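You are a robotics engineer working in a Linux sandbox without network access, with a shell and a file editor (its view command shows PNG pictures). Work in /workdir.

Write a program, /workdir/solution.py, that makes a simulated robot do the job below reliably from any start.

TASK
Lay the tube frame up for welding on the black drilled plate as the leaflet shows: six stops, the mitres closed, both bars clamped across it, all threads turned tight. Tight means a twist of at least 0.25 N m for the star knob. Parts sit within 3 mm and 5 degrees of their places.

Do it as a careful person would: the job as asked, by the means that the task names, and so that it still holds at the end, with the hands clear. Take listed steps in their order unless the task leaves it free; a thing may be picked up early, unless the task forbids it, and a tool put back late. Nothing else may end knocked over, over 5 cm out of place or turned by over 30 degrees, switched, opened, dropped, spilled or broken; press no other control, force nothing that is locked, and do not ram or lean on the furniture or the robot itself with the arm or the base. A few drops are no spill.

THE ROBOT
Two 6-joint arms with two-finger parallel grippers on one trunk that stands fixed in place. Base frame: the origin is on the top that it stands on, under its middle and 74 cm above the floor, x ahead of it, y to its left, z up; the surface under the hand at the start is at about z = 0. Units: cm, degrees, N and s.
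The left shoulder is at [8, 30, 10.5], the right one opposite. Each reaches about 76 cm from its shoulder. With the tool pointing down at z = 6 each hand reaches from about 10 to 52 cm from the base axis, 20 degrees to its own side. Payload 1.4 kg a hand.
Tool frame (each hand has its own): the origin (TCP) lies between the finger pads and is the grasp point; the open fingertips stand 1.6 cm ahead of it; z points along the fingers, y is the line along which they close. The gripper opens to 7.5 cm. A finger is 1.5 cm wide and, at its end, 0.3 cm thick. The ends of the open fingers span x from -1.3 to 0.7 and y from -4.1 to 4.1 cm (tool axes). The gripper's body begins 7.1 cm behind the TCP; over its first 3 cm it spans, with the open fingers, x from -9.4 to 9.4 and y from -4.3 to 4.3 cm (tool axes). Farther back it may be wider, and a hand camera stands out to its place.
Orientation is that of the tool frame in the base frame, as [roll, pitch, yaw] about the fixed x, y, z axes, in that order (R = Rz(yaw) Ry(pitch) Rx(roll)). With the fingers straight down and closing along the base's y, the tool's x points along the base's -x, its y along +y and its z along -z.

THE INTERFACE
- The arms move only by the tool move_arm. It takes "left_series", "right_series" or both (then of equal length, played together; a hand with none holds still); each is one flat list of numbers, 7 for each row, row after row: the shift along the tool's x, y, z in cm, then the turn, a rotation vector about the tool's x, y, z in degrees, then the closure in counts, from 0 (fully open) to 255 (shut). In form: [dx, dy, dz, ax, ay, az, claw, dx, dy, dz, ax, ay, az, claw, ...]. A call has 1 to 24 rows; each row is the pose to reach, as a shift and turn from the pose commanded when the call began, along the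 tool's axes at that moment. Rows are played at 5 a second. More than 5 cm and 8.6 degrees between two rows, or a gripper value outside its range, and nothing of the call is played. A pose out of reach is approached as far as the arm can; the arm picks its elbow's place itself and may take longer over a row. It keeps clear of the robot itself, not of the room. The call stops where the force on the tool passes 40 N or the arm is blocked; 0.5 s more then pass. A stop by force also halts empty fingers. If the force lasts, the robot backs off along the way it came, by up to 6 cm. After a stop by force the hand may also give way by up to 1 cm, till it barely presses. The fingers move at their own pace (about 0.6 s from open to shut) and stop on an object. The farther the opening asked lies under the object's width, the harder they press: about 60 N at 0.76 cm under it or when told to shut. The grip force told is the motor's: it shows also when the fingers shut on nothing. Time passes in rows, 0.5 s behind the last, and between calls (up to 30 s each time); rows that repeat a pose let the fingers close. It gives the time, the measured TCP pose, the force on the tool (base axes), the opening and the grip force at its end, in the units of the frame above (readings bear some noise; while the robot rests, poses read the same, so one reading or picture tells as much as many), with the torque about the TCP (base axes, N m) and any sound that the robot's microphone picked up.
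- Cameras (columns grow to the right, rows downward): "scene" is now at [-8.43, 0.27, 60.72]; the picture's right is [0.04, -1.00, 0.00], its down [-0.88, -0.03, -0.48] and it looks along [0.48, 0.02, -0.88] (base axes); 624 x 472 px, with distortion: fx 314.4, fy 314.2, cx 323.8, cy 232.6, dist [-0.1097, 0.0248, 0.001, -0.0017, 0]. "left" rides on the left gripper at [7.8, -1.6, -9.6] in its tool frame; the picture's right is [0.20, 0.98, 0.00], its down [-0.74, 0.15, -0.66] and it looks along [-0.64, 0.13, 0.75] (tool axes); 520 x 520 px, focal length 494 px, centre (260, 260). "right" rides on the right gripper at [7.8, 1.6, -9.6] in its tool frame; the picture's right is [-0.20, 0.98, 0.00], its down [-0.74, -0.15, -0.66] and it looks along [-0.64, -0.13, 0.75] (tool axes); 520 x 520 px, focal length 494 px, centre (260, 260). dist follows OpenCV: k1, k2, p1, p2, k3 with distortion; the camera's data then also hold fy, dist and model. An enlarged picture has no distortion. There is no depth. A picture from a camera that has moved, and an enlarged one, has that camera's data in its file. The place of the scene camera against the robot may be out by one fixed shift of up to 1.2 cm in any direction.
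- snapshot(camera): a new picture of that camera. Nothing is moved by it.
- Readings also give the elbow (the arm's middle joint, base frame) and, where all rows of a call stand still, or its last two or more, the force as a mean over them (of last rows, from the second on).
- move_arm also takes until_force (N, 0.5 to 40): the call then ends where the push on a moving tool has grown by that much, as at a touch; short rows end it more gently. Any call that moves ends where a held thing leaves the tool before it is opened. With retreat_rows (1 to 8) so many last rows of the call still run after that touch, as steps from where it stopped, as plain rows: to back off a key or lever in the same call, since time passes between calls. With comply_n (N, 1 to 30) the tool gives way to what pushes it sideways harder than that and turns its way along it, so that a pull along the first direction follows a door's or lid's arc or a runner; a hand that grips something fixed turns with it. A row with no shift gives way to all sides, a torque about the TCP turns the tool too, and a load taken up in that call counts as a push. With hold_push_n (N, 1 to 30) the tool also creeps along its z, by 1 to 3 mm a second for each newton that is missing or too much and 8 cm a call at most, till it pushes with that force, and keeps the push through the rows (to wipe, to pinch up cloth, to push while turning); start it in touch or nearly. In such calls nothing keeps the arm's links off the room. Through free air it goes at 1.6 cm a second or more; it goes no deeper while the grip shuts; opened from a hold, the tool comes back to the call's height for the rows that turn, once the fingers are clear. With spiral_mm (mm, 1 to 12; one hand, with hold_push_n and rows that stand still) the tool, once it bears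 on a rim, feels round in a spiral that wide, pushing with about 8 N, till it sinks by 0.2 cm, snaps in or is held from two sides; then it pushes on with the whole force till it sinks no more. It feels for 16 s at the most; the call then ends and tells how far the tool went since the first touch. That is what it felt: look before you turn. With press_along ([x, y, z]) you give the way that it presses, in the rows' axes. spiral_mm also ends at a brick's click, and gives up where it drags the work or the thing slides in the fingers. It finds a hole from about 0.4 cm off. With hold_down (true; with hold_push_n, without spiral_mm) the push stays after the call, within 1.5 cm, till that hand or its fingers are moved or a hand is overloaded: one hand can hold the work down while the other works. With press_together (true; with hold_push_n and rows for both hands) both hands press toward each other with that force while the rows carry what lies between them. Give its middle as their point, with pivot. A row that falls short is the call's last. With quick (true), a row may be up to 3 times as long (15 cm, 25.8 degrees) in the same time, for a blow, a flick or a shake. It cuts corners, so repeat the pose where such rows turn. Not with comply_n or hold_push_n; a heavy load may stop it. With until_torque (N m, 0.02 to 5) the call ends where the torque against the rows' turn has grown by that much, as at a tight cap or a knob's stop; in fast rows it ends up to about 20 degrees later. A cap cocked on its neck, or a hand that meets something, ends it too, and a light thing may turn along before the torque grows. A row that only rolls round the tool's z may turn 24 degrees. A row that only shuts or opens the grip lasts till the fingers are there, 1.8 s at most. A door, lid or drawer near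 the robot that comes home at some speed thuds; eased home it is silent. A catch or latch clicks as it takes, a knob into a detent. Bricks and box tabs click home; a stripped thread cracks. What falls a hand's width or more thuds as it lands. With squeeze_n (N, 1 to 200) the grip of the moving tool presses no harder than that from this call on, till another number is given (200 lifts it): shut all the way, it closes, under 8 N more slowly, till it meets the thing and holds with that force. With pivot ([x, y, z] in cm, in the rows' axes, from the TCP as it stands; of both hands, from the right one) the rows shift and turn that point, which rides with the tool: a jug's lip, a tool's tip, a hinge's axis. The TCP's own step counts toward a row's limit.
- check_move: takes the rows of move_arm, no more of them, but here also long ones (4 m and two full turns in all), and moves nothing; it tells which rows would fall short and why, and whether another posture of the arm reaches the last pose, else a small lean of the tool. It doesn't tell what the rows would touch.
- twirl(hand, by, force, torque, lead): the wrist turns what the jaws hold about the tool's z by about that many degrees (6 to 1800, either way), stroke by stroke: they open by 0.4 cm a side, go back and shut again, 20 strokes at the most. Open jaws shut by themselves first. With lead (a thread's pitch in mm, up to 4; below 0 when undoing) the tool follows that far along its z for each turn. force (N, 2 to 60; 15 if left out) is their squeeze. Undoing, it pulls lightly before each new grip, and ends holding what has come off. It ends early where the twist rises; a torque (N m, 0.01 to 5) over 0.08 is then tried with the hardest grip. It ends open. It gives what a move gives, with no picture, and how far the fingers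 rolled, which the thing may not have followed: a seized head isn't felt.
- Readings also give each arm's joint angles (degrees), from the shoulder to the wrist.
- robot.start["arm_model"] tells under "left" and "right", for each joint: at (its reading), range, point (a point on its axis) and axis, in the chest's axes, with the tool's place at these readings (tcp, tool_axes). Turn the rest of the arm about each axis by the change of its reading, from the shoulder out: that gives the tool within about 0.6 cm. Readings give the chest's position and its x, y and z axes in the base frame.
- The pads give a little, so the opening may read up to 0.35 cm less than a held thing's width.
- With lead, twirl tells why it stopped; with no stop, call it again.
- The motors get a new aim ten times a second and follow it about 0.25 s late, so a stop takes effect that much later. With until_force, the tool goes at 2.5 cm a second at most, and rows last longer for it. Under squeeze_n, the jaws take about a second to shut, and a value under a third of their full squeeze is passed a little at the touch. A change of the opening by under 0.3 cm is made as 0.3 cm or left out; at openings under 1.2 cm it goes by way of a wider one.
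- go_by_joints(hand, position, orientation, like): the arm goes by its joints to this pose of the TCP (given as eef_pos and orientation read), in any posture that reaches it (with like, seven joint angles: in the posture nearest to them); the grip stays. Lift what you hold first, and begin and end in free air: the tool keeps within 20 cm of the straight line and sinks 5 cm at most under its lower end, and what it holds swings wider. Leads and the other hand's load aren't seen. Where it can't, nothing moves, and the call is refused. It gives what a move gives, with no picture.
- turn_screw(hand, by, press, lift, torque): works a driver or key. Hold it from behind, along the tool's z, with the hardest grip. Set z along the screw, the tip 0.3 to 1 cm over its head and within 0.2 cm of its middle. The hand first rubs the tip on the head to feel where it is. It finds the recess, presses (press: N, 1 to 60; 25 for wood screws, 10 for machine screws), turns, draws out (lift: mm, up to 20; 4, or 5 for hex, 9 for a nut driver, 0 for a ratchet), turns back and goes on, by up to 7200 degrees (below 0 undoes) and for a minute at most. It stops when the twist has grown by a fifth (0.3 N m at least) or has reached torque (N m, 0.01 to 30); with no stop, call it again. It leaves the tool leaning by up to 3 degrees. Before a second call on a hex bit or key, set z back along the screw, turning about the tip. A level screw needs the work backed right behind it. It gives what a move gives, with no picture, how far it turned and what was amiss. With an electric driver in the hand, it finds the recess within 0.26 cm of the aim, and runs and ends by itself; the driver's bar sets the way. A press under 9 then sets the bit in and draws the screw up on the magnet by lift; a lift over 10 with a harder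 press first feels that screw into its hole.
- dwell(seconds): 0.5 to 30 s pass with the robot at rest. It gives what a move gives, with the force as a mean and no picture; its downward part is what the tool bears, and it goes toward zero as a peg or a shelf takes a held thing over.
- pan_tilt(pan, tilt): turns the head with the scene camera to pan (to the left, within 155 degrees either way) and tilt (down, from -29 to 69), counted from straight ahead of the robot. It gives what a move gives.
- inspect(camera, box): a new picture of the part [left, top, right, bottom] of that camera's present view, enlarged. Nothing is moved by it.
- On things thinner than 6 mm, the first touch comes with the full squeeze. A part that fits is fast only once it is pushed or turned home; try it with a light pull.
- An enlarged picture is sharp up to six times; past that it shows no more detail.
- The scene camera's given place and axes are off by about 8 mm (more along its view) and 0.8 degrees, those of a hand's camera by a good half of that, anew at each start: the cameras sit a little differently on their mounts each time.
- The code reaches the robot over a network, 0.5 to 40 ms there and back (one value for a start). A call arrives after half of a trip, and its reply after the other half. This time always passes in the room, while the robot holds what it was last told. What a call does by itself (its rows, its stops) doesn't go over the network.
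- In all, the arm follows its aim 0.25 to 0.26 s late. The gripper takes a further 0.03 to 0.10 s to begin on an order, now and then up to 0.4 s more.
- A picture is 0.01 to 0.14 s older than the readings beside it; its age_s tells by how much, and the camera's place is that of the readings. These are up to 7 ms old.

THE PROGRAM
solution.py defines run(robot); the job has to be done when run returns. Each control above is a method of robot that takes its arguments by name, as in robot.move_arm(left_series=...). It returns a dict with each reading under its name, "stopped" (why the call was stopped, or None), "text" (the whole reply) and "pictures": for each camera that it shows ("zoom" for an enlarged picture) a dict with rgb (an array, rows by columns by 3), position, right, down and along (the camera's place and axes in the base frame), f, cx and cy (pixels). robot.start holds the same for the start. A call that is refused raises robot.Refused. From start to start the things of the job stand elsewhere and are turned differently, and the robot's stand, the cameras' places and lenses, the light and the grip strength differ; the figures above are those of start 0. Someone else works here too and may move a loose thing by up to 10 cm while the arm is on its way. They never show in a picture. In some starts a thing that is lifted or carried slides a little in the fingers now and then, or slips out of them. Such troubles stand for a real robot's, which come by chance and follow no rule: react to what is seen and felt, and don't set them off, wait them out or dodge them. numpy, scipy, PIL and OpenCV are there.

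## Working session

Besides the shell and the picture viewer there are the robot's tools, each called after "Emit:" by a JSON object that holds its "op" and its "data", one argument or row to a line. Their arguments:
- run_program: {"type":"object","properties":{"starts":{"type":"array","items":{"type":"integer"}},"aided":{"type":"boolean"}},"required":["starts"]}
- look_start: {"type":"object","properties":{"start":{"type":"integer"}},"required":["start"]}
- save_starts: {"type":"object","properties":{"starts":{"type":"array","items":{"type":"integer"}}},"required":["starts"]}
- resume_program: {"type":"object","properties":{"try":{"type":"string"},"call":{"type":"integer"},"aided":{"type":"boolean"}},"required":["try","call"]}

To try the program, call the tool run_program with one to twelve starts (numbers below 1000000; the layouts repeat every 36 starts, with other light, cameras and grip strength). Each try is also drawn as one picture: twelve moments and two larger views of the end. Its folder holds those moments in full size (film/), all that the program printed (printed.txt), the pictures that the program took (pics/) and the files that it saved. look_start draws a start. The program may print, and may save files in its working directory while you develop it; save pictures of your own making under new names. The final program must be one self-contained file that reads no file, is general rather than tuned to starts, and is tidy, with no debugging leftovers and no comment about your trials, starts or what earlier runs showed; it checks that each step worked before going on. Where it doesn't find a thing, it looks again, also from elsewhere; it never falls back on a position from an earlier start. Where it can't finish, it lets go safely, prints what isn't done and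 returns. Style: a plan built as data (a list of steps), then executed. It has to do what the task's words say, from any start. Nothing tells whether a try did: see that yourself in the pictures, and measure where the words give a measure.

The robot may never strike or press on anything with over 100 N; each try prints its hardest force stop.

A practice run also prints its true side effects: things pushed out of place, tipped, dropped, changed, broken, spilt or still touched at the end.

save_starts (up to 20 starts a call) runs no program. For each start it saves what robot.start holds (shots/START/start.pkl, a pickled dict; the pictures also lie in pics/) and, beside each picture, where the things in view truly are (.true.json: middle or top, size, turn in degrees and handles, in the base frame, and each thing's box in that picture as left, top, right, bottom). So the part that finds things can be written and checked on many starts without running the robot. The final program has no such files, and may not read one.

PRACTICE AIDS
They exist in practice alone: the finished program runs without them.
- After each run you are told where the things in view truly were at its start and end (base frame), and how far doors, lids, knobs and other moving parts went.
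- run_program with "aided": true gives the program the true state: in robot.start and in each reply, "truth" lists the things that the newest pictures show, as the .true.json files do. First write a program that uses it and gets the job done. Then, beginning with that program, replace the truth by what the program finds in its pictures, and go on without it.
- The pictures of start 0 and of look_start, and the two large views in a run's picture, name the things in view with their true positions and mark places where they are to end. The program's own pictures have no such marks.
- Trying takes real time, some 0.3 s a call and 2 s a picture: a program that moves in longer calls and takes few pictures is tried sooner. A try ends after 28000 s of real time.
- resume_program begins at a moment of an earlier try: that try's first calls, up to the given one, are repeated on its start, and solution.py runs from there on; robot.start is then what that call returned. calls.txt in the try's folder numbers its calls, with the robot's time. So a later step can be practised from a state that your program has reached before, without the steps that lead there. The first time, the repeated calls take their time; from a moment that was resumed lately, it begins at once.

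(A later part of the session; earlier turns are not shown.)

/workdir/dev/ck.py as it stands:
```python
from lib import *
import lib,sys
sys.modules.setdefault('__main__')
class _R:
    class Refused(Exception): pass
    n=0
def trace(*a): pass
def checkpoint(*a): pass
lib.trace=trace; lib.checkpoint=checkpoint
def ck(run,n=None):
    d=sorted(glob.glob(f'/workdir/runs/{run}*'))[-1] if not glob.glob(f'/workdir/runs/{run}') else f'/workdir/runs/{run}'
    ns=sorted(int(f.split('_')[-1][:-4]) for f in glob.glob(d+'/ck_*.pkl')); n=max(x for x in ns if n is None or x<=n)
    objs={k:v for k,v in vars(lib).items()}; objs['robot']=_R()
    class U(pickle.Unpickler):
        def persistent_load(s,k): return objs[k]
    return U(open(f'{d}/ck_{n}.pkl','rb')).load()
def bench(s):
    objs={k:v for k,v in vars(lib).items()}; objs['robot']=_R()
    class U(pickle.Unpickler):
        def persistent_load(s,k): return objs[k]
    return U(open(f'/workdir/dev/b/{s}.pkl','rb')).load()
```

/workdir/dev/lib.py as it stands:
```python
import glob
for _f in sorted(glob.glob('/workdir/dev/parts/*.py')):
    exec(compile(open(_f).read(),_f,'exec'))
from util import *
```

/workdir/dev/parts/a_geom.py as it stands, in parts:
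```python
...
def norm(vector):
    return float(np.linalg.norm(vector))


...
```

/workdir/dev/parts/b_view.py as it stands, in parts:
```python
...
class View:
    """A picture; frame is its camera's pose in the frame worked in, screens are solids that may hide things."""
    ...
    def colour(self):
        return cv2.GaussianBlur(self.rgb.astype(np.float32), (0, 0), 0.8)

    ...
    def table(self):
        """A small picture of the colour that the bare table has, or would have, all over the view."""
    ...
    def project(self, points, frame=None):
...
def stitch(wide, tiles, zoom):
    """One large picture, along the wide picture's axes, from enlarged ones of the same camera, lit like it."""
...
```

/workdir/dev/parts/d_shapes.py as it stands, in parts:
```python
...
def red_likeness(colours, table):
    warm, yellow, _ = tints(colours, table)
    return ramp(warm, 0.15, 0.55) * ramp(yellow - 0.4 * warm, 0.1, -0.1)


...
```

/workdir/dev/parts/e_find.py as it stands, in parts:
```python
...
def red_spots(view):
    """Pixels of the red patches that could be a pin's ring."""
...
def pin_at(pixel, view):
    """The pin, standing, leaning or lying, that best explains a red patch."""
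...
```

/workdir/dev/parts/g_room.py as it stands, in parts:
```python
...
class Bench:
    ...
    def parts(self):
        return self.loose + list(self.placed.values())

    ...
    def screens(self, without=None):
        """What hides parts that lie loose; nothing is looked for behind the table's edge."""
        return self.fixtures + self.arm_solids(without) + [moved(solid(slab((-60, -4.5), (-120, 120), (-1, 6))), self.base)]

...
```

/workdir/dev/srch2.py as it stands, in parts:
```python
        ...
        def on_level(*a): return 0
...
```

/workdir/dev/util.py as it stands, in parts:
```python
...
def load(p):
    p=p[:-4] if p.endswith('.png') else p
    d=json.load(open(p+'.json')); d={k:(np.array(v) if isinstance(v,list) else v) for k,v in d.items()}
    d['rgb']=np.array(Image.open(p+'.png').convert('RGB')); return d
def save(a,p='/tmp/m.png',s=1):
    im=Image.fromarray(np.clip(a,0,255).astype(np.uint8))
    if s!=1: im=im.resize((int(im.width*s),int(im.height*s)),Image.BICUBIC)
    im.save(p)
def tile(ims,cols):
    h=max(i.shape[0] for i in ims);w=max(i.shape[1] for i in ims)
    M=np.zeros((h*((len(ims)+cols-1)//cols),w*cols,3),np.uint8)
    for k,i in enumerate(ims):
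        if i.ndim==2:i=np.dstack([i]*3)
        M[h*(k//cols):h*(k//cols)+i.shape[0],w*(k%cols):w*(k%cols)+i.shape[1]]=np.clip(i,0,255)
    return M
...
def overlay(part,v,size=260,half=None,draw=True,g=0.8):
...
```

View /tmp/m.png

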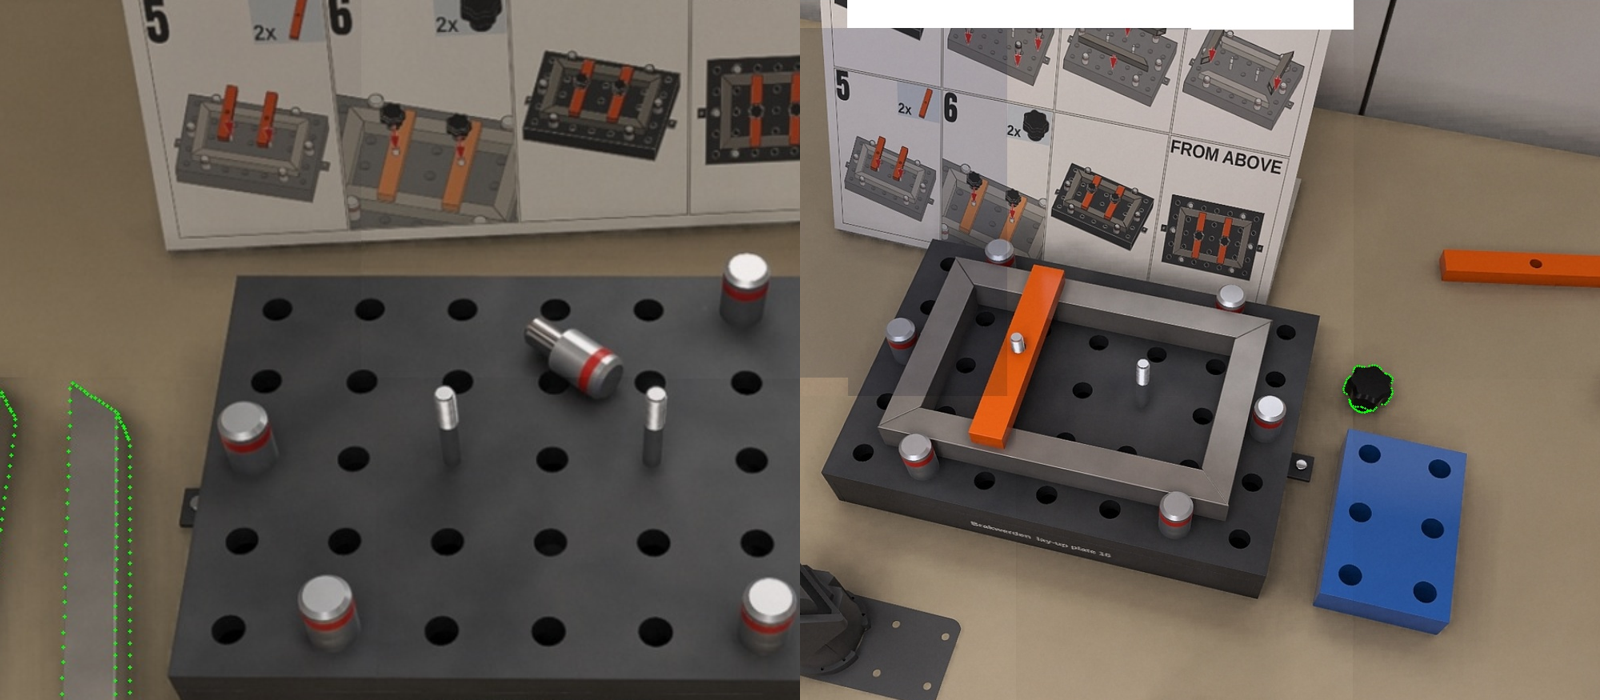

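```bash
cd /workdir/dev; cat pano.py; ls ../runs/043_start14/pics | grep zoom.png | sort -n | sed -n '25,62p' | tr '\n' ' '; cat ../runs/043_start14/cks.txt | cut -c1-40 | head -20
```

```text
from util import *
from lib import *
def pano(run,k=1):
    d=(glob.glob(f'/workdir/runs/{run}') or sorted(glob.glob(f'/workdir/runs/{run}*')))[-1]
    fs=sorted(glob.glob(d+'/pics/*zoom.png')); wide=View(load(d+'/pics/000_scene.png')) if glob.glob(d+'/pics/000_scene.png') else View(load('/workdir/start0/pics/000_scene.png'))
    v=stitch(wide,[View(load(f)) for f in fs[12*k:12*k+12]],3); v.frame=inverse(rough_plate(wide)[0])@v.told
    print('holes',fit_holes(v,PLATE_TOP*Z,WIDE_DOUBT)); base=base_from(v); v.screens=plate_solids()+stand_solids(base)+[find_leaflet(v)]
    return v,base
239_zoom.png 240_zoom.png 241_zoom.png 242_zoom.png 243_zoom.png 244_zoom.png 245_zoom.png 246_zoom.png 247_zoom.png 248_zoom.png 249_zoom.png 250_zoom.png 251_zoom.png 252_zoom.png 253_zoom.png 254_zoom.png 349_zoom.png 350_zoom.png 351_zoom.png 352_zoom.png 353_zoom.png 354_zoom.png 355_zoom.png 356_zoom.png 357_zoom.png 358_zoom.png 359_zoom.png 360_zoom.png 361_zoom.png 362_zoom.png 363_zoom.png 364_zoom.png 365_zoom.png 436_zoom.png 437_zoom.png 438_zoom.png 439_zoom.png 440_zoom.png 32 step 1 next 154s cpu 38 [('insp', 24,
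54 step 2 next 247s cpu 46 [('insp', 24,
80 step 3 next 326s cpu 53 [('insp', 24,
80 step 4 next 326s cpu 53 [('insp', 24,
101 stop pin 392s cpu 61 [('insp', 24, 3
121 stop pin 450s cpu 67 [('insp', 24, 3
147 stop pin 533s cpu 74 [('insp', 24, 3
173 stop pin 612s cpu 80 [('insp', 24, 3
218 recovered, step 4 750s cpu 100 [('in
240 stop pin 810s cpu 102 [('insp', 40, 
321 recovered, step 4 1091s cpu 135 [('i
403 recovered, step 4 1349s cpu 174 [('i
472 recovered, step 4 1583s cpu 209 [('i
548 recovered, step 4 1830s cpu 246 [('i
628 recovered, step 4 2084s cpu 287 [('i
706 recovered, step 4 2322s cpu 322 [('i
776 recovered, step 4 2545s cpu 354 [('i
858 recovered, step 4 2797s cpu 391 [('i
935 recovered, step 4 3044s cpu 424 [('i
1004 recovered, step 4 3263s cpu 459 [('
```

```bash
cd /workdir/dev; cat >> ck.py <<'E'
def survey_view(run,b,first):
    from util import load
    d=f'/workdir/runs/{run}'; v=stitch(b.head.wide,[View(load(f'{d}/pics/{first+k:03d}_zoom.png')) for k in range(12)],3); v.frame=b.head.fix@v.told
    v.screens=b.screens()+[pl for p in b.parts() for pl in p.solids]; return v
E
cat > /tmp/b.py <<'E'
import sys; sys.path.insert(0,'/workdir/dev')
from ck import *
from util import *
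np.set_printoptions(precision=2,suppress=True,linewidth=220)
b=ck('043_start14',321); v=survey_view('043_start14',b,349)
R=red_spots(v); print([(p.round().tolist(),v.on_level(p,5.7).round(1).tolist()) for p in R])
c=v.project(np.array([5.8,-0.9,5.7])); print(c)
ims=[]
for p in R:
    if norm(p-c)<60:
        q=pin_at(p,v); print(q,q.tilt); ims.append(overlay(q,v,400))
red=red_likeness(v.colour[int(c[1])-50:int(c[1])+50,int(c[0])-50:int(c[0])+50],v.table.mean((0,1))); ims.append(cv2.resize(red*255,(400,400)))
save(tile(ims,3))
E
OMP_NUM_THREADS=1 python3 /tmp/b.py
```

```text
[]
[1327.92  685.72]
```

```bash
cd /workdir/dev; ls; wc -l parts/*; cat build.sh; cat expA.py; cat harness.py
```

```text
b
body.py
build.sh
cal1.py
cal2.py
cal3.py
cal4.py
cal5.py
cal6.py
ck.py
crop.py
ed.py
exp1.py
exp10.py
exp11.py
exp12.py
exp2.py
exp3.py
exp4.py
exp5.py
exp6.py
exp7.py
exp8.py
exp9.py
expA.py
expB.py
expK.py
expK2.py
expS.py
exph.py
fb.py
harness.py
keep.py
keep2.py
keep3.py
keep4.py
keep5.py
keep6.py
keep7.py
kin0.py
lag.py
lib.py
mock.py
mont.py
pano.py
parktest.py
parts
parts_bak1
parts_bak2
parts_bak3
parts_bak4
parts_bak5
parts_bak6
plan2.py
plansim.py
plantest.py
srch.py
srch2.py
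srch3.py
survlib.py
t1.py
tr.py
util.py
vw.py
why.py
why2.py
wind.py
   292 parts/a_geom.py
   152 parts/b_view.py
   131 parts/c_plate.py
   218 parts/d_shapes.py
   165 parts/e_find.py
   350 parts/f_arm.py
   209 parts/g_room.py
   341 parts/h_grips.py
   535 parts/i_skills.py
   233 parts/j_plan.py
  2626 total
#!/bin/bash
# usage: build.sh [experiment file]
cd /workdir/dev; cat parts/*.py $@ > ../solution.py; python3 -c "import ast;ast.parse(open('/workdir/solution.py').read())"; wc -l ../solution.py

MOST_SETBACKS=12
LIMIT[0]=2600
def _judge(robot,b):
    t=robot.snapshot(camera='scene').get('truth')
    if not t: return
    trace('endtruth',[(x['name'][:6],*x['centre'],x['yaw'],x.get('tilt')) for x in t if 'leaf' not in x['name']])
    names={'stop p':PIN,'long m':LONG_TUBE,'short ':SHORT_TUBE,'orange':BAR,'star k':KNOB}
    T=[(names[x['name'][:6]],np.array(x['centre']),x['yaw'],x.get('tilt') or 0) for x in t if x['name'][:6] in names]
    A,B=[],[]
    for k,c,_,_ in T:
        p=apply(b.base,c)
        for S in SLOTS[k]*(k is PIN):
            if norm((p-S[:3,3])[:2])<1.7: A.append(c[:2]); B.append(S[:2,3])
    if len(A)<3: return
    A,B=np.array(A),np.array(B); a,bb=A-A.mean(0),B-B.mean(0)
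    ang=math.atan2((a[:,0]*bb[:,1]-a[:,1]*bb[:,0]).sum(),(a*bb).sum()); R=hinge(2,math.degrees(ang))[:2,:2]
    out=[]
    for k in list(KIT)[1:]:
        for S in SLOTS[k]:
            c=min([x for x in T if x[0] is k],key=lambda x:norm(R@(x[1][:2]-A.mean(0))+B.mean(0)-S[:2,3]),default=None)
            if c is None: out.append(k.name[:2]+' none'); continue
            d=(R@(c[1][:2]-A.mean(0))+B.mean(0)-S[:2,3])@S[:2,:2]; yaw=(c[2]+math.degrees(ang)+45)%90-45
            out.append(f'{k.name[:2]} {d[0]:.2f},{d[1]:.2f} z{c[1][2]}'+(f' y{yaw:.1f}' if k.oblong else '')+(f' t{c[3]}' if c[3] else '')+('!!' if norm(d)>0.27 else ''))
    print('TRUE pins',len(A),'|',' | '.join(out)); trace('TRUE',' | '.join(out))
def _run(robot):
    bench=Bench(robot)
    undone=execute(bench)
    stand_down(bench)
    for step in undone: print(f"Not done: {step.aim}.")
    checkpoint(bench,'end'); _judge(robot,bench)
def run(robot): guarded(_run,Proxy(robot))

import pickle,time,os,io,sys
np.set_printoptions(precision=2,suppress=True,linewidth=170)
LIMIT=[2000]; CALLS=[0]; T0=time.time(); TIMES={}; LAGS=[]
class Proxy:
    def __init__(s,robot,n=0): s.robot=robot; s.n=n; s.start=robot.start; s.Refused=robot.Refused; s.truth=None
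    def __getattr__(s,name):
        f=getattr(s.robot,name)
        def call(**kw):
            if s.n>LIMIT[0]: raise SystemExit('call limit')
            t=time.time(); r=f(**kw); s.n+=1; CALLS[0]=s.n; e=TIMES.setdefault(name,[0,0.,0]); e[0]+=1; e[1]+=time.time()-t; e[2]+=len(kw.get('left_series') or kw.get('right_series') or [])//7
            if name not in ('snapshot','inspect'):
                odd=[l for l in r.get('text','').split('\n') if not l.startswith(('t:','left_','right_','chest','head','left joints','right joints','truth'))]
                if odd: trace('TEXT',name,str(odd)[:400])
            if r.get('truth'): s.truth=r['truth']
            return r
        return call
def _objs(robot):
    d={k:v for k,v in globals().items() if isinstance(v,(Kind,type)) and getattr(v,'__module__',None) in (Kind.__module__,)}; d['robot']=robot; return d
def checkpoint(b,name=''):
    objs={id(v):k for k,v in _objs(b.robot).items()}
    class P(pickle.Pickler):
        def persistent_id(s,o): return objs.get(id(o))
    P(open(f'ck_{b.robot.n}.pkl','wb')).dump(b)
    with open('cks.txt','a') as f: f.write(f'{b.robot.n} {name} {time.time()-T0:.0f}s cpu {time.process_time():.0f} {[(k[:4],v[0],round(v[1]),v[2]) for k,v in TIMES.items()]}\n')
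    pickle.dump(LAGS,open('lags.pkl','wb'))
def restore(robot,path):
    CALLS[0]=int(path.split('_')[-1][:-4])
    robot=Proxy(robot,int(path.split('_')[-1][:-4])); objs=_objs(robot)
    class U(pickle.Unpickler):
        def persistent_load(s,k): return objs[k]
    return U(open(path,'rb')).load()
def _overlay(part,v,size=300):
    s=v.scale_at(part.middle); h=min(max(part.kind.size)*0.62+0.8,v.width/2/s); z=size/(2*h*s); c=v.project(part.middle)
    if 2*h*s>=v.width-1: c=np.array([v.width,v.height])/2
    M=np.array([[z,0,size/2-z*c[0]],[0,z,size/2-z*c[1]]]); im=cv2.warpAffine(v.rgb,M,(size,size),flags=cv2.INTER_CUBIC); im=(255*(im/255)**0.8).astype(np.uint8)
    for p in visible_edges(part,v)[1]*z+M[:,2]: cv2.circle(im,(int(p[0]*16),int(p[1]*16)),10,(0,255,0),-1,cv2.LINE_AA,4)
    return im
_N=[0]
def trace(tag,*a):
    out=[];part=None
    for x in a:
        if isinstance(x,Part): part=x; out.append(f'{x.kind.name[:6]} m{x.merit:.2f} s{x.support:.2f} c{x.colour:.2f} v{x.seen:.2f}')
        elif isinstance(x,View):
            _N[0]+=1; os.makedirs('tr',exist_ok=True); im=_overlay(part,x); cv2.putText(im,f'{_N[0]} {tag}',(3,14),0,0.5,(255,255,0),1); cv2.imwrite(f'tr/{_N[0]:03d}.jpg',im[...,::-1]); out.append(f'#{_N[0]}')
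        elif isinstance(x,(float,np.floating)): out.append(f'{x:.2f}')
        else: out.append(str(x))
    with open('trace.txt','a') as f: f.write(' '.join([f'[{CALLS[0]}]',tag]+out)+'\n')

_play=Arm.play
def _logged(s,orders,*a,**k):
    q0=s.q; r=_play(s,orders,*a,**k); LAGS.append(dict(side=s.side,orders=np.array(orders),q0=q0,q=s.q,way=s.way.copy(),load=s.load,trim=s.trim.copy(),by=[sys._getframe(k).f_code.co_name for k in (2,3)])); return r
Arm.play=_logged

def guarded(f,*a):
    try: return f(*a)
    finally: pickle.dump(LAGS,open('lags.pkl','wb')); print(f'{time.time()-T0:.0f}s cpu {time.process_time():.0f}',[(k[:4],v[0],round(v[1]),v[2]) for k,v in TIMES.items()])
def _vget(s): return {k:v for k,v in s.__dict__.items() if k not in ('colour','grey','shade')}
View.__getstate__=_vget
_stock=Bench.take_stock
def _stock2(s,view):
    _stock(s,view); t=getattr(s.robot,'truth',None); _N[0]+=1; os.makedirs('tr',exist_ok=True); im=view.rgb.copy()
    for p in s.parts():
        for x in visible_edges(p,view)[1]: cv2.circle(im,(int(x[0]),int(x[1])),1,(0,255,0) if p in s.loose else (0,255,255),-1)
    cv2.imwrite(f'tr/pano{_N[0]:03d}.jpg',im[...,::-1]); trace('pano',_N[0])
    if t: trace('truth',[(x['name'][:6],*x['centre'],x['yaw'],x.get('tilt')) for x in t if 'leaf' not in x['name']])
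Bench.take_stock=_stock2
```

```bash
cd /workdir/dev; cat parts/a_geom.py parts/b_view.py parts/c_plate.py
```

```text
import math
import re
from contextlib import suppress
from dataclasses import dataclass
from functools import cached_property, lru_cache, partial, reduce
from itertools import product

import cv2
import numpy as np
from scipy.optimize import linear_sum_assignment
from scipy.sparse.csgraph import dijkstra
from scipy.spatial import ConvexHull
from scipy.spatial.transform import Rotation

# ---------------------------------------------------------------- geometry

X, Y, Z = np.eye(3)


def norm(vector):
    return float(np.linalg.norm(vector))


def unit(vector):
    return vector / (np.linalg.norm(vector, axis=-1, keepdims=True) + 1e-12)


def wrap(angle, period=360.0):
    return (angle + period / 2) % period - period / 2


def heading(vector):
    return np.degrees(np.arctan2(vector[..., 1], vector[..., 0]))


def angle_between(first, second):
    return np.degrees(np.arccos(np.clip((unit(first) * unit(second)).sum(-1), -1, 1)))


def turn(vector):
    """Rotation matrix of a rotation vector in degrees."""
    return cv2.Rodrigues(np.radians(np.asarray(vector, float)))[0]


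def turn_vector(matrix):
    vectors = Rotation.from_matrix(matrix[..., :3, :3].reshape(-1, 3, 3)).as_rotvec()
    return np.degrees(vectors).reshape(matrix.shape[:-2] + (3,))


def turn_onto(first, second):
    """Shortest rotation that takes one direction onto another."""
    axis = np.cross(first, second)
    return turn(unit(axis if norm(axis) > 1e-9 else np.cross(first, (0.6, 0.8, 0))) * angle_between(first, second))


def pose(position=(0, 0, 0), rotation=None):
    result = np.eye(4)
    result[:3, 3] = position
    if rotation is not None:
        result[:3, :3] = rotation
    return result


def hinge(axis, angles, position=(0, 0, 0)):
    """Poses that are turned about x, y or z (axis 0, 1 or 2) by each of the angles."""
    angles = np.radians(angles)
    result = np.tile(pose(position), angles.shape + (1, 1))
    a, b = (axis + 1) % 3, (axis + 2) % 3
    result[..., a, a] = result[..., b, b] = np.cos(angles)
    result[..., b, a] = np.sin(angles)
    result[..., a, b] = -np.sin(angles)
    return result


def flat_pose(x, y, z, yaw):
    return hinge(2, yaw, (x, y, z))


def inverse(frame):
    return np.linalg.inv(frame)


def apply(frame, points):
    return np.asarray(points, float) @ frame[:3, :3].T + frame[:3, 3]


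def nudge(step):
    """Small motion from three shifts (cm) and three turns (degrees)."""
    return pose(step[:3], turn(step[3:6]))


def nudge_about(pivot, step):
    return pivot @ nudge(step) @ inverse(pivot)


def step_of(motion):
    return np.concatenate([motion[..., :3, 3], turn_vector(motion)], -1)


def shifted(frame, shift):
    return pose(shift) @ frame


def between(first, second, share):
    return first @ nudge(step_of(inverse(first) @ second) * share)


def gap(first, second):
    """Distance (cm) and angle (degrees) between two poses."""
    step = step_of(inverse(first) @ second)
    return norm(step[:3]), norm(step[3:])


def ring(radius, z, count):
    angles = np.arange(count) * 2 * np.pi / count
    return np.stack([radius * np.cos(angles), radius * np.sin(angles), np.full(count, float(z))], 1)


def solve(residual, start, spread, scale, rounds=6):
    """Robust Gauss-Newton fit of parameters that are believed within spread of zero; also gives their certainty."""
    value, spread = np.array(start, float), np.asarray(spread, float)
    for _ in range(rounds):
        error = residual(value)
        slope = np.stack([(residual(value + 1e-3 * axis) - error) / 1e-3 for axis in np.eye(len(value))], 1)
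        weight = 1 / (scale ** 2 + error ** 2) / (1 + (error / (3 * scale)) ** 2)
        certainty = slope.T @ (slope * weight[:, None]) + np.diag(spread ** -2.0)
        step = np.linalg.solve(certainty, slope.T @ (weight * error) + value / spread ** 2)
        value -= step
        if np.abs(step).max() < 1e-3:
            break
    return value, certainty


# ---------------------------------------------------------------- solids
# A solid is convex and is kept as its outward planes; a slab is given by its eight corners.


def slab(xs, ys, zs, top_xs=None, top_ys=None):
    """Corners of a box, whose face at the second z may have other spans."""
    spans = ((xs, ys), (top_xs or xs, top_ys or ys))
    return np.array([[[(x, y, z) for x in span[0]] for y in span[1]] for z, span in zip(zs, spans)], float)


def skin_of(corners, spacing):
    """Points all over a slab's faces."""
    counts = [math.ceil(np.linalg.norm(np.diff(corners, axis=k), axis=3).max() / spacing) + 1 for k in range(3)]
    shares = [np.stack([1 - share, share], 1) for share in (np.linspace(0, 1, count) for count in counts)]
    outer = np.ones(counts, bool)
    outer[1:-1, 1:-1, 1:-1] = False
    return np.einsum("ia,jb,kc,abcd->ijkd", *shares, corners)[outer]


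def solid(corners):
    return np.unique(ConvexHull(np.reshape(corners, (-1, 3))).equations.round(5), axis=0)


def post(radius, low, high):
    return solid([ring(radius * 1.035, z, 12) for z in (low, high)])


def moved(planes, frame):
    return planes @ inverse(frame)


def distance_to(solids, points):
    """Distance of each point from the nearest solid, negative inside; a little short near corners and far off."""
    flat = np.reshape(points, (-1, 3)).T.astype(np.float32)
    nearest = np.full(flat.shape[1], 99.0, np.float32)
    for planes in solids:
        planes = planes.astype(np.float32)
        few = planes if len(planes) < 10 else planes[[*planes[:, :3].argmax(0), *planes[:, :3].argmin(0)]]
        distance = (few[:, :3] @ flat + few[:, 3:]).max(0)
        if few is not planes:
            close = distance < np.minimum(nearest, 5)
            distance[close] = (planes[:, :3] @ flat[:, close] + planes[:, 3:]).max(0)
        nearest = np.minimum(nearest, distance)
    return nearest.reshape(np.shape(points)[:-1])


def in_batches(function, rows, size):
    """The function's results for all the rows, worked out for so many at a time to spare memory."""
    return np.concatenate([function(rows[first:first + size]) for first in range(0, len(rows), size)])


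def screened(solids, points, eye, margin):
    """Which points lie behind a solid, grown by margin, as seen from the eye."""
    hidden, columns = np.zeros(len(points), bool), np.vstack([np.transpose(points), np.ones(len(points))])
    for planes in solids:
        start, end = planes @ columns - margin, planes[:, :3] @ eye + planes[:, 3] - margin
        near = np.flatnonzero((start[end > 0] <= 0).all(0))
        if len(near):
            rate = end[:, None] - start[:, near]
            cross = -start[:, near] / np.where(np.abs(rate) < 1e-9, 1e-9, rate)
            first, last = np.where(rate <= -1e-9, cross, 0).max(0), np.where(rate > -1e-9, cross, 1).min(0)
            hidden[near] |= first.clip(0) < last.clip(None, 1)
    return hidden


# ---------------------------------------------------------------- kinematics
# Joints: pan, shoulder, elbow, wrist, swing, roll, counted alike on both arms.

SIDES = {"left": 1, "right": -1}
ARM_FOOT = np.array([6.0, 30.0, 0.0])
SHOULDER = np.array([2.0, 0.0, 10.5])
UPPER_ARM = np.array([0.0, 0.0, 26.4])
FOREARM = np.array([24.5, 0.0, 6.0])
WRIST = np.array([0.0, 0.0, -7.4])
HAND = np.array([-4.4, 0.0, -16.63])
FINGERS_DOWN = np.diag([-1.0, 1.0, -1.0])
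JOINT_AXES = (2, 1, 1, 1, 0, 2)
JOINT_ZERO = (0, 0, 90, 90, 0, 0)
JOINT_LOW = np.array([-148.0, -88.0, 20.0, -88.0, -88.0, -118.0])
JOINT_HIGH = np.array([148.0, 118.0, 175.0, 88.0, 88.0, 118.0])
LINK_MASSES = [(1, 1.47, (0, 0, 13)), (2, 0.98, (12, 0, 5)), (3, 0.47, (0, 0, -5)), (4, 0.4, (0, 0, 0)),
               (5, 0.8, (0.5, 0, -5))]
LINK_SLABS = [slab((-4, 5), (-4, 4), (0, 13.5)),
              slab((-3.5, 3.5), (-3.5, 3.5), (-3, 29.5), None, (-5, 5)),
              slab((-3.5, 27), (-3.7, 3.7), (2, 9.5)),
              slab((-3.5, 9.5), (-3.5, 3.5), (-11, 3.5), (-3.5, 4))]
GRAVITY = -9.81 * Z
FINGER_TIP = 1.6
FULL_OPENING = 7.5


def arm_foot(side):
    return ARM_FOOT * (1, SIDES[side], 1)


def links(side, q):
    """Frames of the six joints and of the tool."""
    frames = [np.eye(4)]
    for k, offset in enumerate((arm_foot(side), SHOULDER, UPPER_ARM, FOREARM, WRIST, 0 * Z)):
        frames.append(frames[-1] @ hinge(JOINT_AXES[k], np.asarray(q)[..., k] - JOINT_ZERO[k], offset))
    return frames[1:] + [frames[-1] @ pose(HAND, FINGERS_DOWN)]


def forward(side, q):
    return links(side, q)[-1]


def joints_for(side, tool):
    """Joint angles for tool poses, elbow up; not a number where the arm is too short."""
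    hand = tool @ inverse(pose(HAND, FINGERS_DOWN))
    centre = hand[..., :3, 3] - arm_foot(side)
    pan = heading(centre)
    local = hinge(2, -pan) @ hand
    pitch = np.arctan2(local[..., 0, 2], local[..., 2, 2])
    swing = -np.arcsin(np.clip(local[..., 1, 2], -1, 1))
    roll = np.arctan2(local[..., 1, 0], local[..., 1, 1])
    out = np.hypot(centre[..., 0], centre[..., 1]) - WRIST[2] * np.sin(pitch) - SHOULDER[0]
    up = centre[..., 2] - WRIST[2] * np.cos(pitch) - SHOULDER[2]
    upper, fore = norm(UPPER_ARM), norm(FOREARM)
    cosine = (out * out + up * up - upper * upper - fore * fore) / (2 * upper * fore)
    bend = np.arccos(np.where(np.abs(cosine) > 1, np.nan, cosine))
    shoulder = np.arctan2(out, up) - np.arctan2(fore * np.sin(bend), upper + fore * cosine)
    elbow = bend + math.atan2(FOREARM[2], FOREARM[0])
    return np.degrees(np.stack([np.radians(pan), shoulder, elbow, pitch + np.pi - shoulder - elbow, swing, roll], -1))


def joint_room(q):
    """Degrees left to the nearest joint limit."""
    return np.nan_to_num(np.minimum(q - JOINT_LOW, JOINT_HIGH - q).min(-1), nan=-90.0)


def torques_of(frames, link, centre, force):
    """Torques (N m) that a force on a point of one link puts on the joints."""
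    point = (frames[link][..., :3, :3] @ np.asarray(centre, float)[..., None])[..., 0] + frames[link][..., :3, 3]
    return np.stack([(np.cross(point - frame[..., :3, 3], force) * frame[..., :3, axis]).sum(-1) * (k <= link) / 100
                     for k, (frame, axis) in enumerate(zip(frames, JOINT_AXES))], -1)


def joint_loads(side, q, load):
    """Torques from the arm's weight and from a load: a point in the tool frame and the force on it."""
    frames = links(side, q)
    return (sum(torques_of(frames, link, centre, mass * GRAVITY) for link, mass, centre in LINK_MASSES)
            + torques_of(frames, 6, load[..., :3], load[..., 3:]))


def tool_pose(position, yaw, lean=0.0):
    """Fingers down, the hand camera looking toward yaw, the fingertips leaning that way."""
    return pose(position, turn(Z * yaw) @ turn(Y * -lean) @ FINGERS_DOWN)


def hand_slabs(opening):
    """The two fingers, the rails, the motor and the camera, in the tool frame."""
    inner = opening / 2
    rails = max(4.3, inner + 2.4)
    return [slab((-0.5, 0.7), (s * inner, s * (inner + 0.35)), (FINGER_TIP, -4.3),
                 (-9.4, 0.7), (s * inner, s * (inner + 2.0))) for s in (-1, 1)] + [
        slab((-9.4, 0.7), (-rails, rails), (-8.5, -4.3)),
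        slab((-7.4, -1.4), (-3, 3), (-20, -8.5)),
        slab((-1.4, 9.6), (-3, 3), (-12.6, -9.2))]

# ---------------------------------------------------------------- pictures


class View:
    """A picture; frame is its camera's pose in the frame worked in, screens are solids that may hide things."""

    def __init__(self, picture):
        self.rgb = np.asarray(picture["rgb"], np.uint8)
        self.height, self.width = self.rgb.shape[:2]
        self.focal = np.array([picture["f"], picture.get("fy", picture["f"])], float)
        self.centre = np.array([picture["cx"], picture["cy"]], float) - 0.5
        self.lens = np.array(picture.get("dist", np.zeros(5)), float)
        axes = np.array([picture["right"], picture["down"], picture["along"]], float).T
        self.told = pose(picture["position"], Rotation.from_matrix(axes).as_matrix())
        self.frame = self.told
        self.screens = []

    @cached_property
    def colour(self):
        return cv2.GaussianBlur(self.rgb.astype(np.float32), (0, 0), 0.8)

    @cached_property
    def grey(self):
        return self.colour.mean(2)

    @cached_property
    def shade(self):
        return cv2.log(self.colour + 25)

    @cached_property
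    def table(self):
        """A small picture of the colour that the bare table has, or would have, all over the view."""
        pixels = level_grid((0, 0), (self.width, self.height), 0, 100 / self.width)[..., :2].swapaxes(0, 1)
        points, colours = self.on_level(pixels, 0), sample(self.colour, pixels)
        red, green, blue = np.moveaxis(np.log(colours + 3), -1, 0)
        tan = (np.abs(points[..., :2]) < (34, 56)).all(-1) & ~on_plate(self.on_level(pixels, PLATE_TOP), 2)
        tan &= (red - blue > 0.15) & (red - green < 0.3) & (red > 3.5)
        if tan.mean() < 0.02:
            return np.full_like(colours, (150, 130, 97))
        tan &= red - blue > np.median((red - blue)[tan]) - 0.1
        sums, counts = (cv2.GaussianBlur(np.float32(layer), (0, 0), 5) for layer in (colours * tan[..., None], tan))
        return (sums + 0.03 * np.median(colours[tan], 0)) / (counts[..., None] + 0.03)

    def likeness(self, measure, pixels):
        """How well the pixels agree with a colour, which is measured against the table's."""
        return measure(sample(self.colour, pixels), sample(self.table, pixels * 100 / self.width))

    def project(self, points, frame=None):
        frame = self.frame if frame is None else frame
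        local = (np.asarray(points, float) - frame[:3, 3]) @ frame[:3, :3]
        flat = local[..., :2] / np.maximum(local[..., 2:], 1e-3)
        if self.lens.any():
            k1, k2, p1, p2, _ = self.lens
            x, y = flat[..., 0], flat[..., 1]
            r2 = np.minimum(x * x + y * y, 2.5)
            scale = 1 + k1 * r2 + k2 * r2 * r2
            flat = np.stack([x * scale + 2 * p1 * x * y + p2 * (r2 + 2 * x * x),
                             y * scale + 2 * p2 * x * y + p1 * (r2 + 2 * y * y)], -1)
        return flat * self.focal + self.centre

    def rays(self, pixels):
        flat = (np.asarray(pixels, float) - self.centre) / self.focal
        if self.lens.any():
            flat = cv2.undistortPoints(flat.reshape(-1, 1, 2), np.eye(3), self.lens).reshape(flat.shape)
        return unit(np.concatenate([flat, np.ones_like(flat[..., :1])], -1) @ self.frame[:3, :3].T)

    def on_level(self, pixels, z):
        """Where the pixels' rays meet the height z."""
        rays, eye = self.rays(pixels), self.frame[:3, 3]
        return eye + rays * (z - eye[2]) / np.minimum(rays[..., 2:], -1e-3)

    def holds(self, pixels, border=2):
        return ((pixels >= border) & (pixels < (self.width - border, self.height - border))).all(-1)

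    def shows(self, points, border=3):
        ahead = (points - self.frame[:3, 3]) @ self.frame[:3, 2] > 2
        return ahead & self.holds(self.project(points), border) & ~screened(self.screens, points, self.frame[:3, 3], 0.15)

    def scale_at(self, point):
        """Pixels to the centimetre."""
        return self.focal[0] / max((point - self.frame[:3, 3]) @ self.frame[:3, 2], 1.0)


def stitch(wide, tiles, zoom):
    """One large picture, along the wide picture's axes, from enlarged ones of the same camera, lit like it."""
    focal, low = wide.focal[0] * zoom, np.array([-1.25, -0.85])
    size = tuple(int(2 * focal * -edge) for edge in low)
    canvas = np.full(size[::-1] + (3,), 255, np.uint8)
    lens = np.array([[focal, 0, -low[0] * focal], [0, focal, -low[1] * focal], [0, 0, 1]])
    for tile in tiles:
        own = np.array([[tile.focal[0], 0, tile.centre[0]], [0, tile.focal[1], tile.centre[1]], [0, 0, 1]])
        warp = lens @ wide.told[:3, :3].T @ tile.told[:3, :3] @ np.linalg.inv(own)
        inside = cv2.warpPerspective(np.full(tile.rgb.shape[:2], 255, np.uint8), warp, size) == 255
        pixels = level_grid((0, 0), (tile.width, tile.height), 0, 1 / 12)[..., :2].reshape(-1, 2)
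        same = wide.project(tile.frame[:3, 3] + tile.rays(pixels), tile.frame @ inverse(tile.told) @ wide.told)
        gain = np.median((sample(wide.colour, same) + 1) / (sample(tile.colour, pixels) + 1), 0)
        canvas[inside] = cv2.warpPerspective(np.clip(tile.rgb * gain, 0, 255), warp, size)[inside]
    right, down, along, position = wide.told[:3].T
    return View(dict(rgb=canvas, f=focal, cx=lens[0, 2] + 0.5, cy=lens[1, 2] + 0.5,
                     right=right, down=down, along=along, position=position))


def ramp(values, low, high):
    return np.clip((values - low) / (high - low), 0, 1)


def sample(image, pixels):
    pixels = np.clip(np.asarray(pixels, np.float32), -9999, 9999)
    shape = pixels.shape[:-1]
    rows = pixels.reshape(shape[0], -1, 2)
    values = cv2.remap(image, rows, None, cv2.INTER_LINEAR, borderMode=cv2.BORDER_REPLICATE)
    return values.reshape(shape + image.shape[2:])


def level_grid(low, high, z, density):
    xs, ys = (np.arange(low[k], high[k], 1 / density) for k in range(2))
    return np.stack(np.broadcast_arrays(xs[:, None], ys[None, :], float(z)), -1)


def disc(radius):
    span = np.arange(-math.ceil(radius), math.ceil(radius) + 1)
    return np.clip(radius + 0.5 - np.hypot(span[:, None], span[None, :]), 0, 1).astype(np.float32)


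def find_edges(image, pixels, normals, reach, rising=0, floor=1.0):
    """Offset along each normal of the best edge within reach, and whether there is one.

    rising: 1 where the picture must grow along the normal, -1 where it must fall, 0 for any change.
    """
    steps = np.arange(-reach - 1.0, reach + 1.01, 0.5)
    profile = sample(image, pixels[:, None] + normals[:, None] * steps[:, None])
    slope = (profile[:, 4:] - profile[:, :-4]) / 2
    if slope.ndim == 3:
        slope = np.linalg.norm(slope, axis=2) / math.sqrt(slope.shape[2])
    else:
        rising = np.broadcast_to(rising, len(pixels))[:, None]
        slope = np.where(rising == 0, np.abs(slope), slope * rising)
    steps = steps[2:-2]
    peak = (slope[:, 1:-1] >= slope[:, :-2]) & (slope[:, 1:-1] > slope[:, 2:])
    best = (peak * slope[:, 1:-1] * (1 - 0.5 * (steps[1:-1] / reach) ** 2)).argmax(1) + 1
    row = np.arange(len(pixels))
    before, top, after = slope[row, best - 1], slope[row, best], slope[row, best + 1]
    offset = steps[best] + 0.25 * np.clip((before - after) / np.minimum(before - 2 * top + after, -1e-6), -2, 2)
    return offset, peak[row, best - 1] & (top > floor)


def normals_of(pixels, ahead, inside):
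    """Unit normals of an outline at pixels, which runs on toward ahead; they point away from inside."""
    normals = unit(ahead - pixels)[:, ::-1] * (1, -1)
    return normals * np.sign(((pixels - inside) * normals).sum(1, keepdims=True) + 1e-9)


# ---------------------------------------------------------------- the plate
# Plate frame: origin on the table under the plate's middle, y along its long side.

PLATE_TOP = 4.5
PLATE_HALF = np.array([12.5, 17.5])
STUD_TOP = 9.5
PITCH = 5.0
HOLE_RADIUS = 0.8
STUDS = [(0.0, -5.0), (0.0, 5.0)]
HOLES = np.array([(PITCH * i, PITCH * j, PLATE_TOP) for i in range(-2, 3) for j in range(-3, 4)
                  if (PITCH * i, PITCH * j) not in STUDS])


def rough_plate(view):
    """Pose of the plate in the view's frame, from the grid of dark holes, and how well it shows."""
    density, low = 3.0, np.array([5.0, -75.0])
    pixels = view.project(level_grid(low, (65, 75), PLATE_TOP, density))
    shade = np.log(sample(view.grey, pixels) + 6)
    inner = cv2.filter2D(shade, -1, disc(0.5 * density) / disc(0.5 * density).sum())
    around = [np.roll(inner, np.round(step[:2]).astype(int), (0, 1)) for step in ring(1.6 * density, 0, 8)]
    holes = np.clip(np.sort(around, 0)[1] - inner, 0, 0.6) * view.holds(pixels)
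    holes = cv2.GaussianBlur(holes.astype(np.float32), (0, 0), 1.0)
    best = (0.0, None)
    for yaw in np.arange(-24, 24.1, 1.0):
        steps = np.round(apply(flat_pose(0, 0, 0, yaw), HOLES)[:, :2] * density).astype(int)
        votes = sum(np.roll(holes, -step, (0, 1)) for step in steps) / len(steps)
        cell = np.unravel_index(votes.argmax(), votes.shape)
        if votes[cell] > best[0]:
            best = (float(votes[cell]), flat_pose(*(low + np.array(cell) / density), 0, yaw))
    return best[1], best[0]


def dark_spots(view):
    """Middles of the round black spots that could be holes; the view's frame is the plate's."""
    size = int(min(view.scale_at(view.on_level(np.array([view.width / 2, view.height * 0.2]), PLATE_TOP)), 45) * 2.2) | 1
    smooth = cv2.GaussianBlur(view.grey, (0, 0), max(0.6, size / 60))
    ground = cv2.morphologyEx(smooth, cv2.MORPH_CLOSE, np.ones((size, size), np.uint8))
    spots = []
    for share in (0.3, 0.45, 0.6):
        mask = (smooth < share * np.minimum(ground, 110)).astype(np.uint8)
        for outline in cv2.findContours(mask, cv2.RETR_LIST, cv2.CHAIN_APPROX_NONE)[0]:
            outline = outline[:, 0].astype(float)
            if len(outline) < 10 or not view.holds(outline, 1).all():
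                continue
            flat = view.on_level(outline, PLATE_TOP)[:, :2].astype(np.float32)
            middle, sides, _ = cv2.fitEllipse(flat * 100)
            sides = np.array(sides) / 100
            fill = cv2.contourArea(flat) / (np.pi / 4 * sides.prod() + 1e-9)
            if 1.0 < sides.min() and sides.max() < 2.3 and sides.max() < 1.5 * sides.min() and abs(fill - 1) < 0.08:
                pixel = view.project(np.append(np.array(middle) / 100, PLATE_TOP))
                if all(norm(pixel - other) > 5 for other in spots):
                    spots.append(pixel)
    return np.array(spots).reshape(-1, 2)


def match_holes(view, anchor, spread, empty):
    """Camera pose that lays the hole grid on the dark spots; it turns about the anchor point."""
    spots = dark_spots(view)
    if len(spots) < 3:
        return None
    pivot, first = pose(anchor), view.frame

    def camera(step):
        return pivot @ nudge(step) @ inverse(pivot) @ first

    seen = view.on_level(spots, PLATE_TOP)
    ground = np.median(sample(view.colour, view.project((seen[:, None] + ring(1.5, 0, 6)).reshape(-1, 3))), 0)
    order = np.argsort(np.linalg.norm(seen - anchor, axis=1))
    starts = [np.zeros(3)]
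    for point in seen[order[:3]]:
        starts += [hole - point for hole in empty if norm(hole - point) < 1.5 + 3 * spread[0]]
    best = (0.0, None)
    for shift in starts:
        step = np.append(shift, (0, 0, 0))
        for count, gate in ((3, 1.6), (5, 1.4), (8, 1.0), (40, 0.7), (40, 0.3)):
            view.frame = camera(step)
            apart = np.linalg.norm(view.on_level(spots[order[:count]], PLATE_TOP)[:, None] - empty, axis=2)
            close = apart.min(1) < gate
            pixels, holes = spots[order[:count]][close], empty[apart.argmin(1)][close]
            if len(holes):
                step, _ = solve(lambda s: (view.project(holes, camera(s)) - pixels).ravel(), step, spread, 4 * gate, 4)
        expected = view.project(empty, camera(step))
        bright = view.holds(expected) & (sample(view.colour, expected)[:, 0] > 1.4 * ground[0])
        score = len(holes) - bright.sum() - 0.1 * ((step / spread) ** 2).sum()
        if len(holes) >= 3 and score > best[0]:
            best = (score, camera(step))
    view.frame = first
    return best[1]


def fit_holes(view, anchor, spread, empty=HOLES, rough=True):
    """Moves the view's camera so that the rims of the holes fit; gives the count of holes that bear it out."""
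    first, pivot = view.frame, pose(anchor)
    matched = match_holes(view, anchor, spread, empty) if rough else first
    if matched is None:
        return 0
    change = inverse(pivot) @ matched @ inverse(first) @ pivot
    step = np.append(change[:3, 3], turn_vector(change))

    def camera(s):
        return pivot @ nudge(s) @ inverse(pivot) @ first

    rim = ring(HOLE_RADIUS, 0, 20)
    points = (empty[:, None] + rim).reshape(-1, 3)
    ahead = (empty[:, None] + rim + 0.01 * np.cross(Z, rim)).reshape(-1, 3)
    middles = np.repeat(empty, len(rim), 0)
    facing = -unit(points - matched[:3, 3])[:, 2] > 0.3
    step = np.append(step, 0.0)
    for reach, scale in ((5, 1.5), (3, 0.6), (2, 0.4)):
        frame = camera(step[:6])
        pixels = view.project(points, frame)
        normals = normals_of(pixels, view.project(ahead, frame), view.project(middles, frame))
        offset, found = find_edges(view.grey, pixels, normals, reach, 1, 2.0)
        dark, light = (sample(view.grey, pixels + normals * (offset[:, None] + d)) for d in (-2.5, 2.5))
        found &= view.holds(pixels, reach + 3) & facing & (dark < 0.6 * light)
        found &= np.repeat(found.reshape(len(empty), -1).mean(1) > 0.45, len(rim))
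        if found.sum() < 30:
            return 0
        target, normal, used = (pixels + normals * offset[:, None])[found], normals[found], points[found]

        def residual(s):
            return ((view.project(used, camera(s[:6])) - target) * normal).sum(1) + s[6]

        step, view.certainty = solve(residual, step, np.append(spread, 0.5), scale)
    good = np.zeros(len(points), bool)
    good[found] = np.abs(residual(step)) < 0.9
    view.frame, view.misfit = camera(step[:6]), float(np.median(np.abs(residual(step))))
    view.bias = step[6]
    return int((good.reshape(len(empty), -1).mean(1) > 0.5).sum())
```

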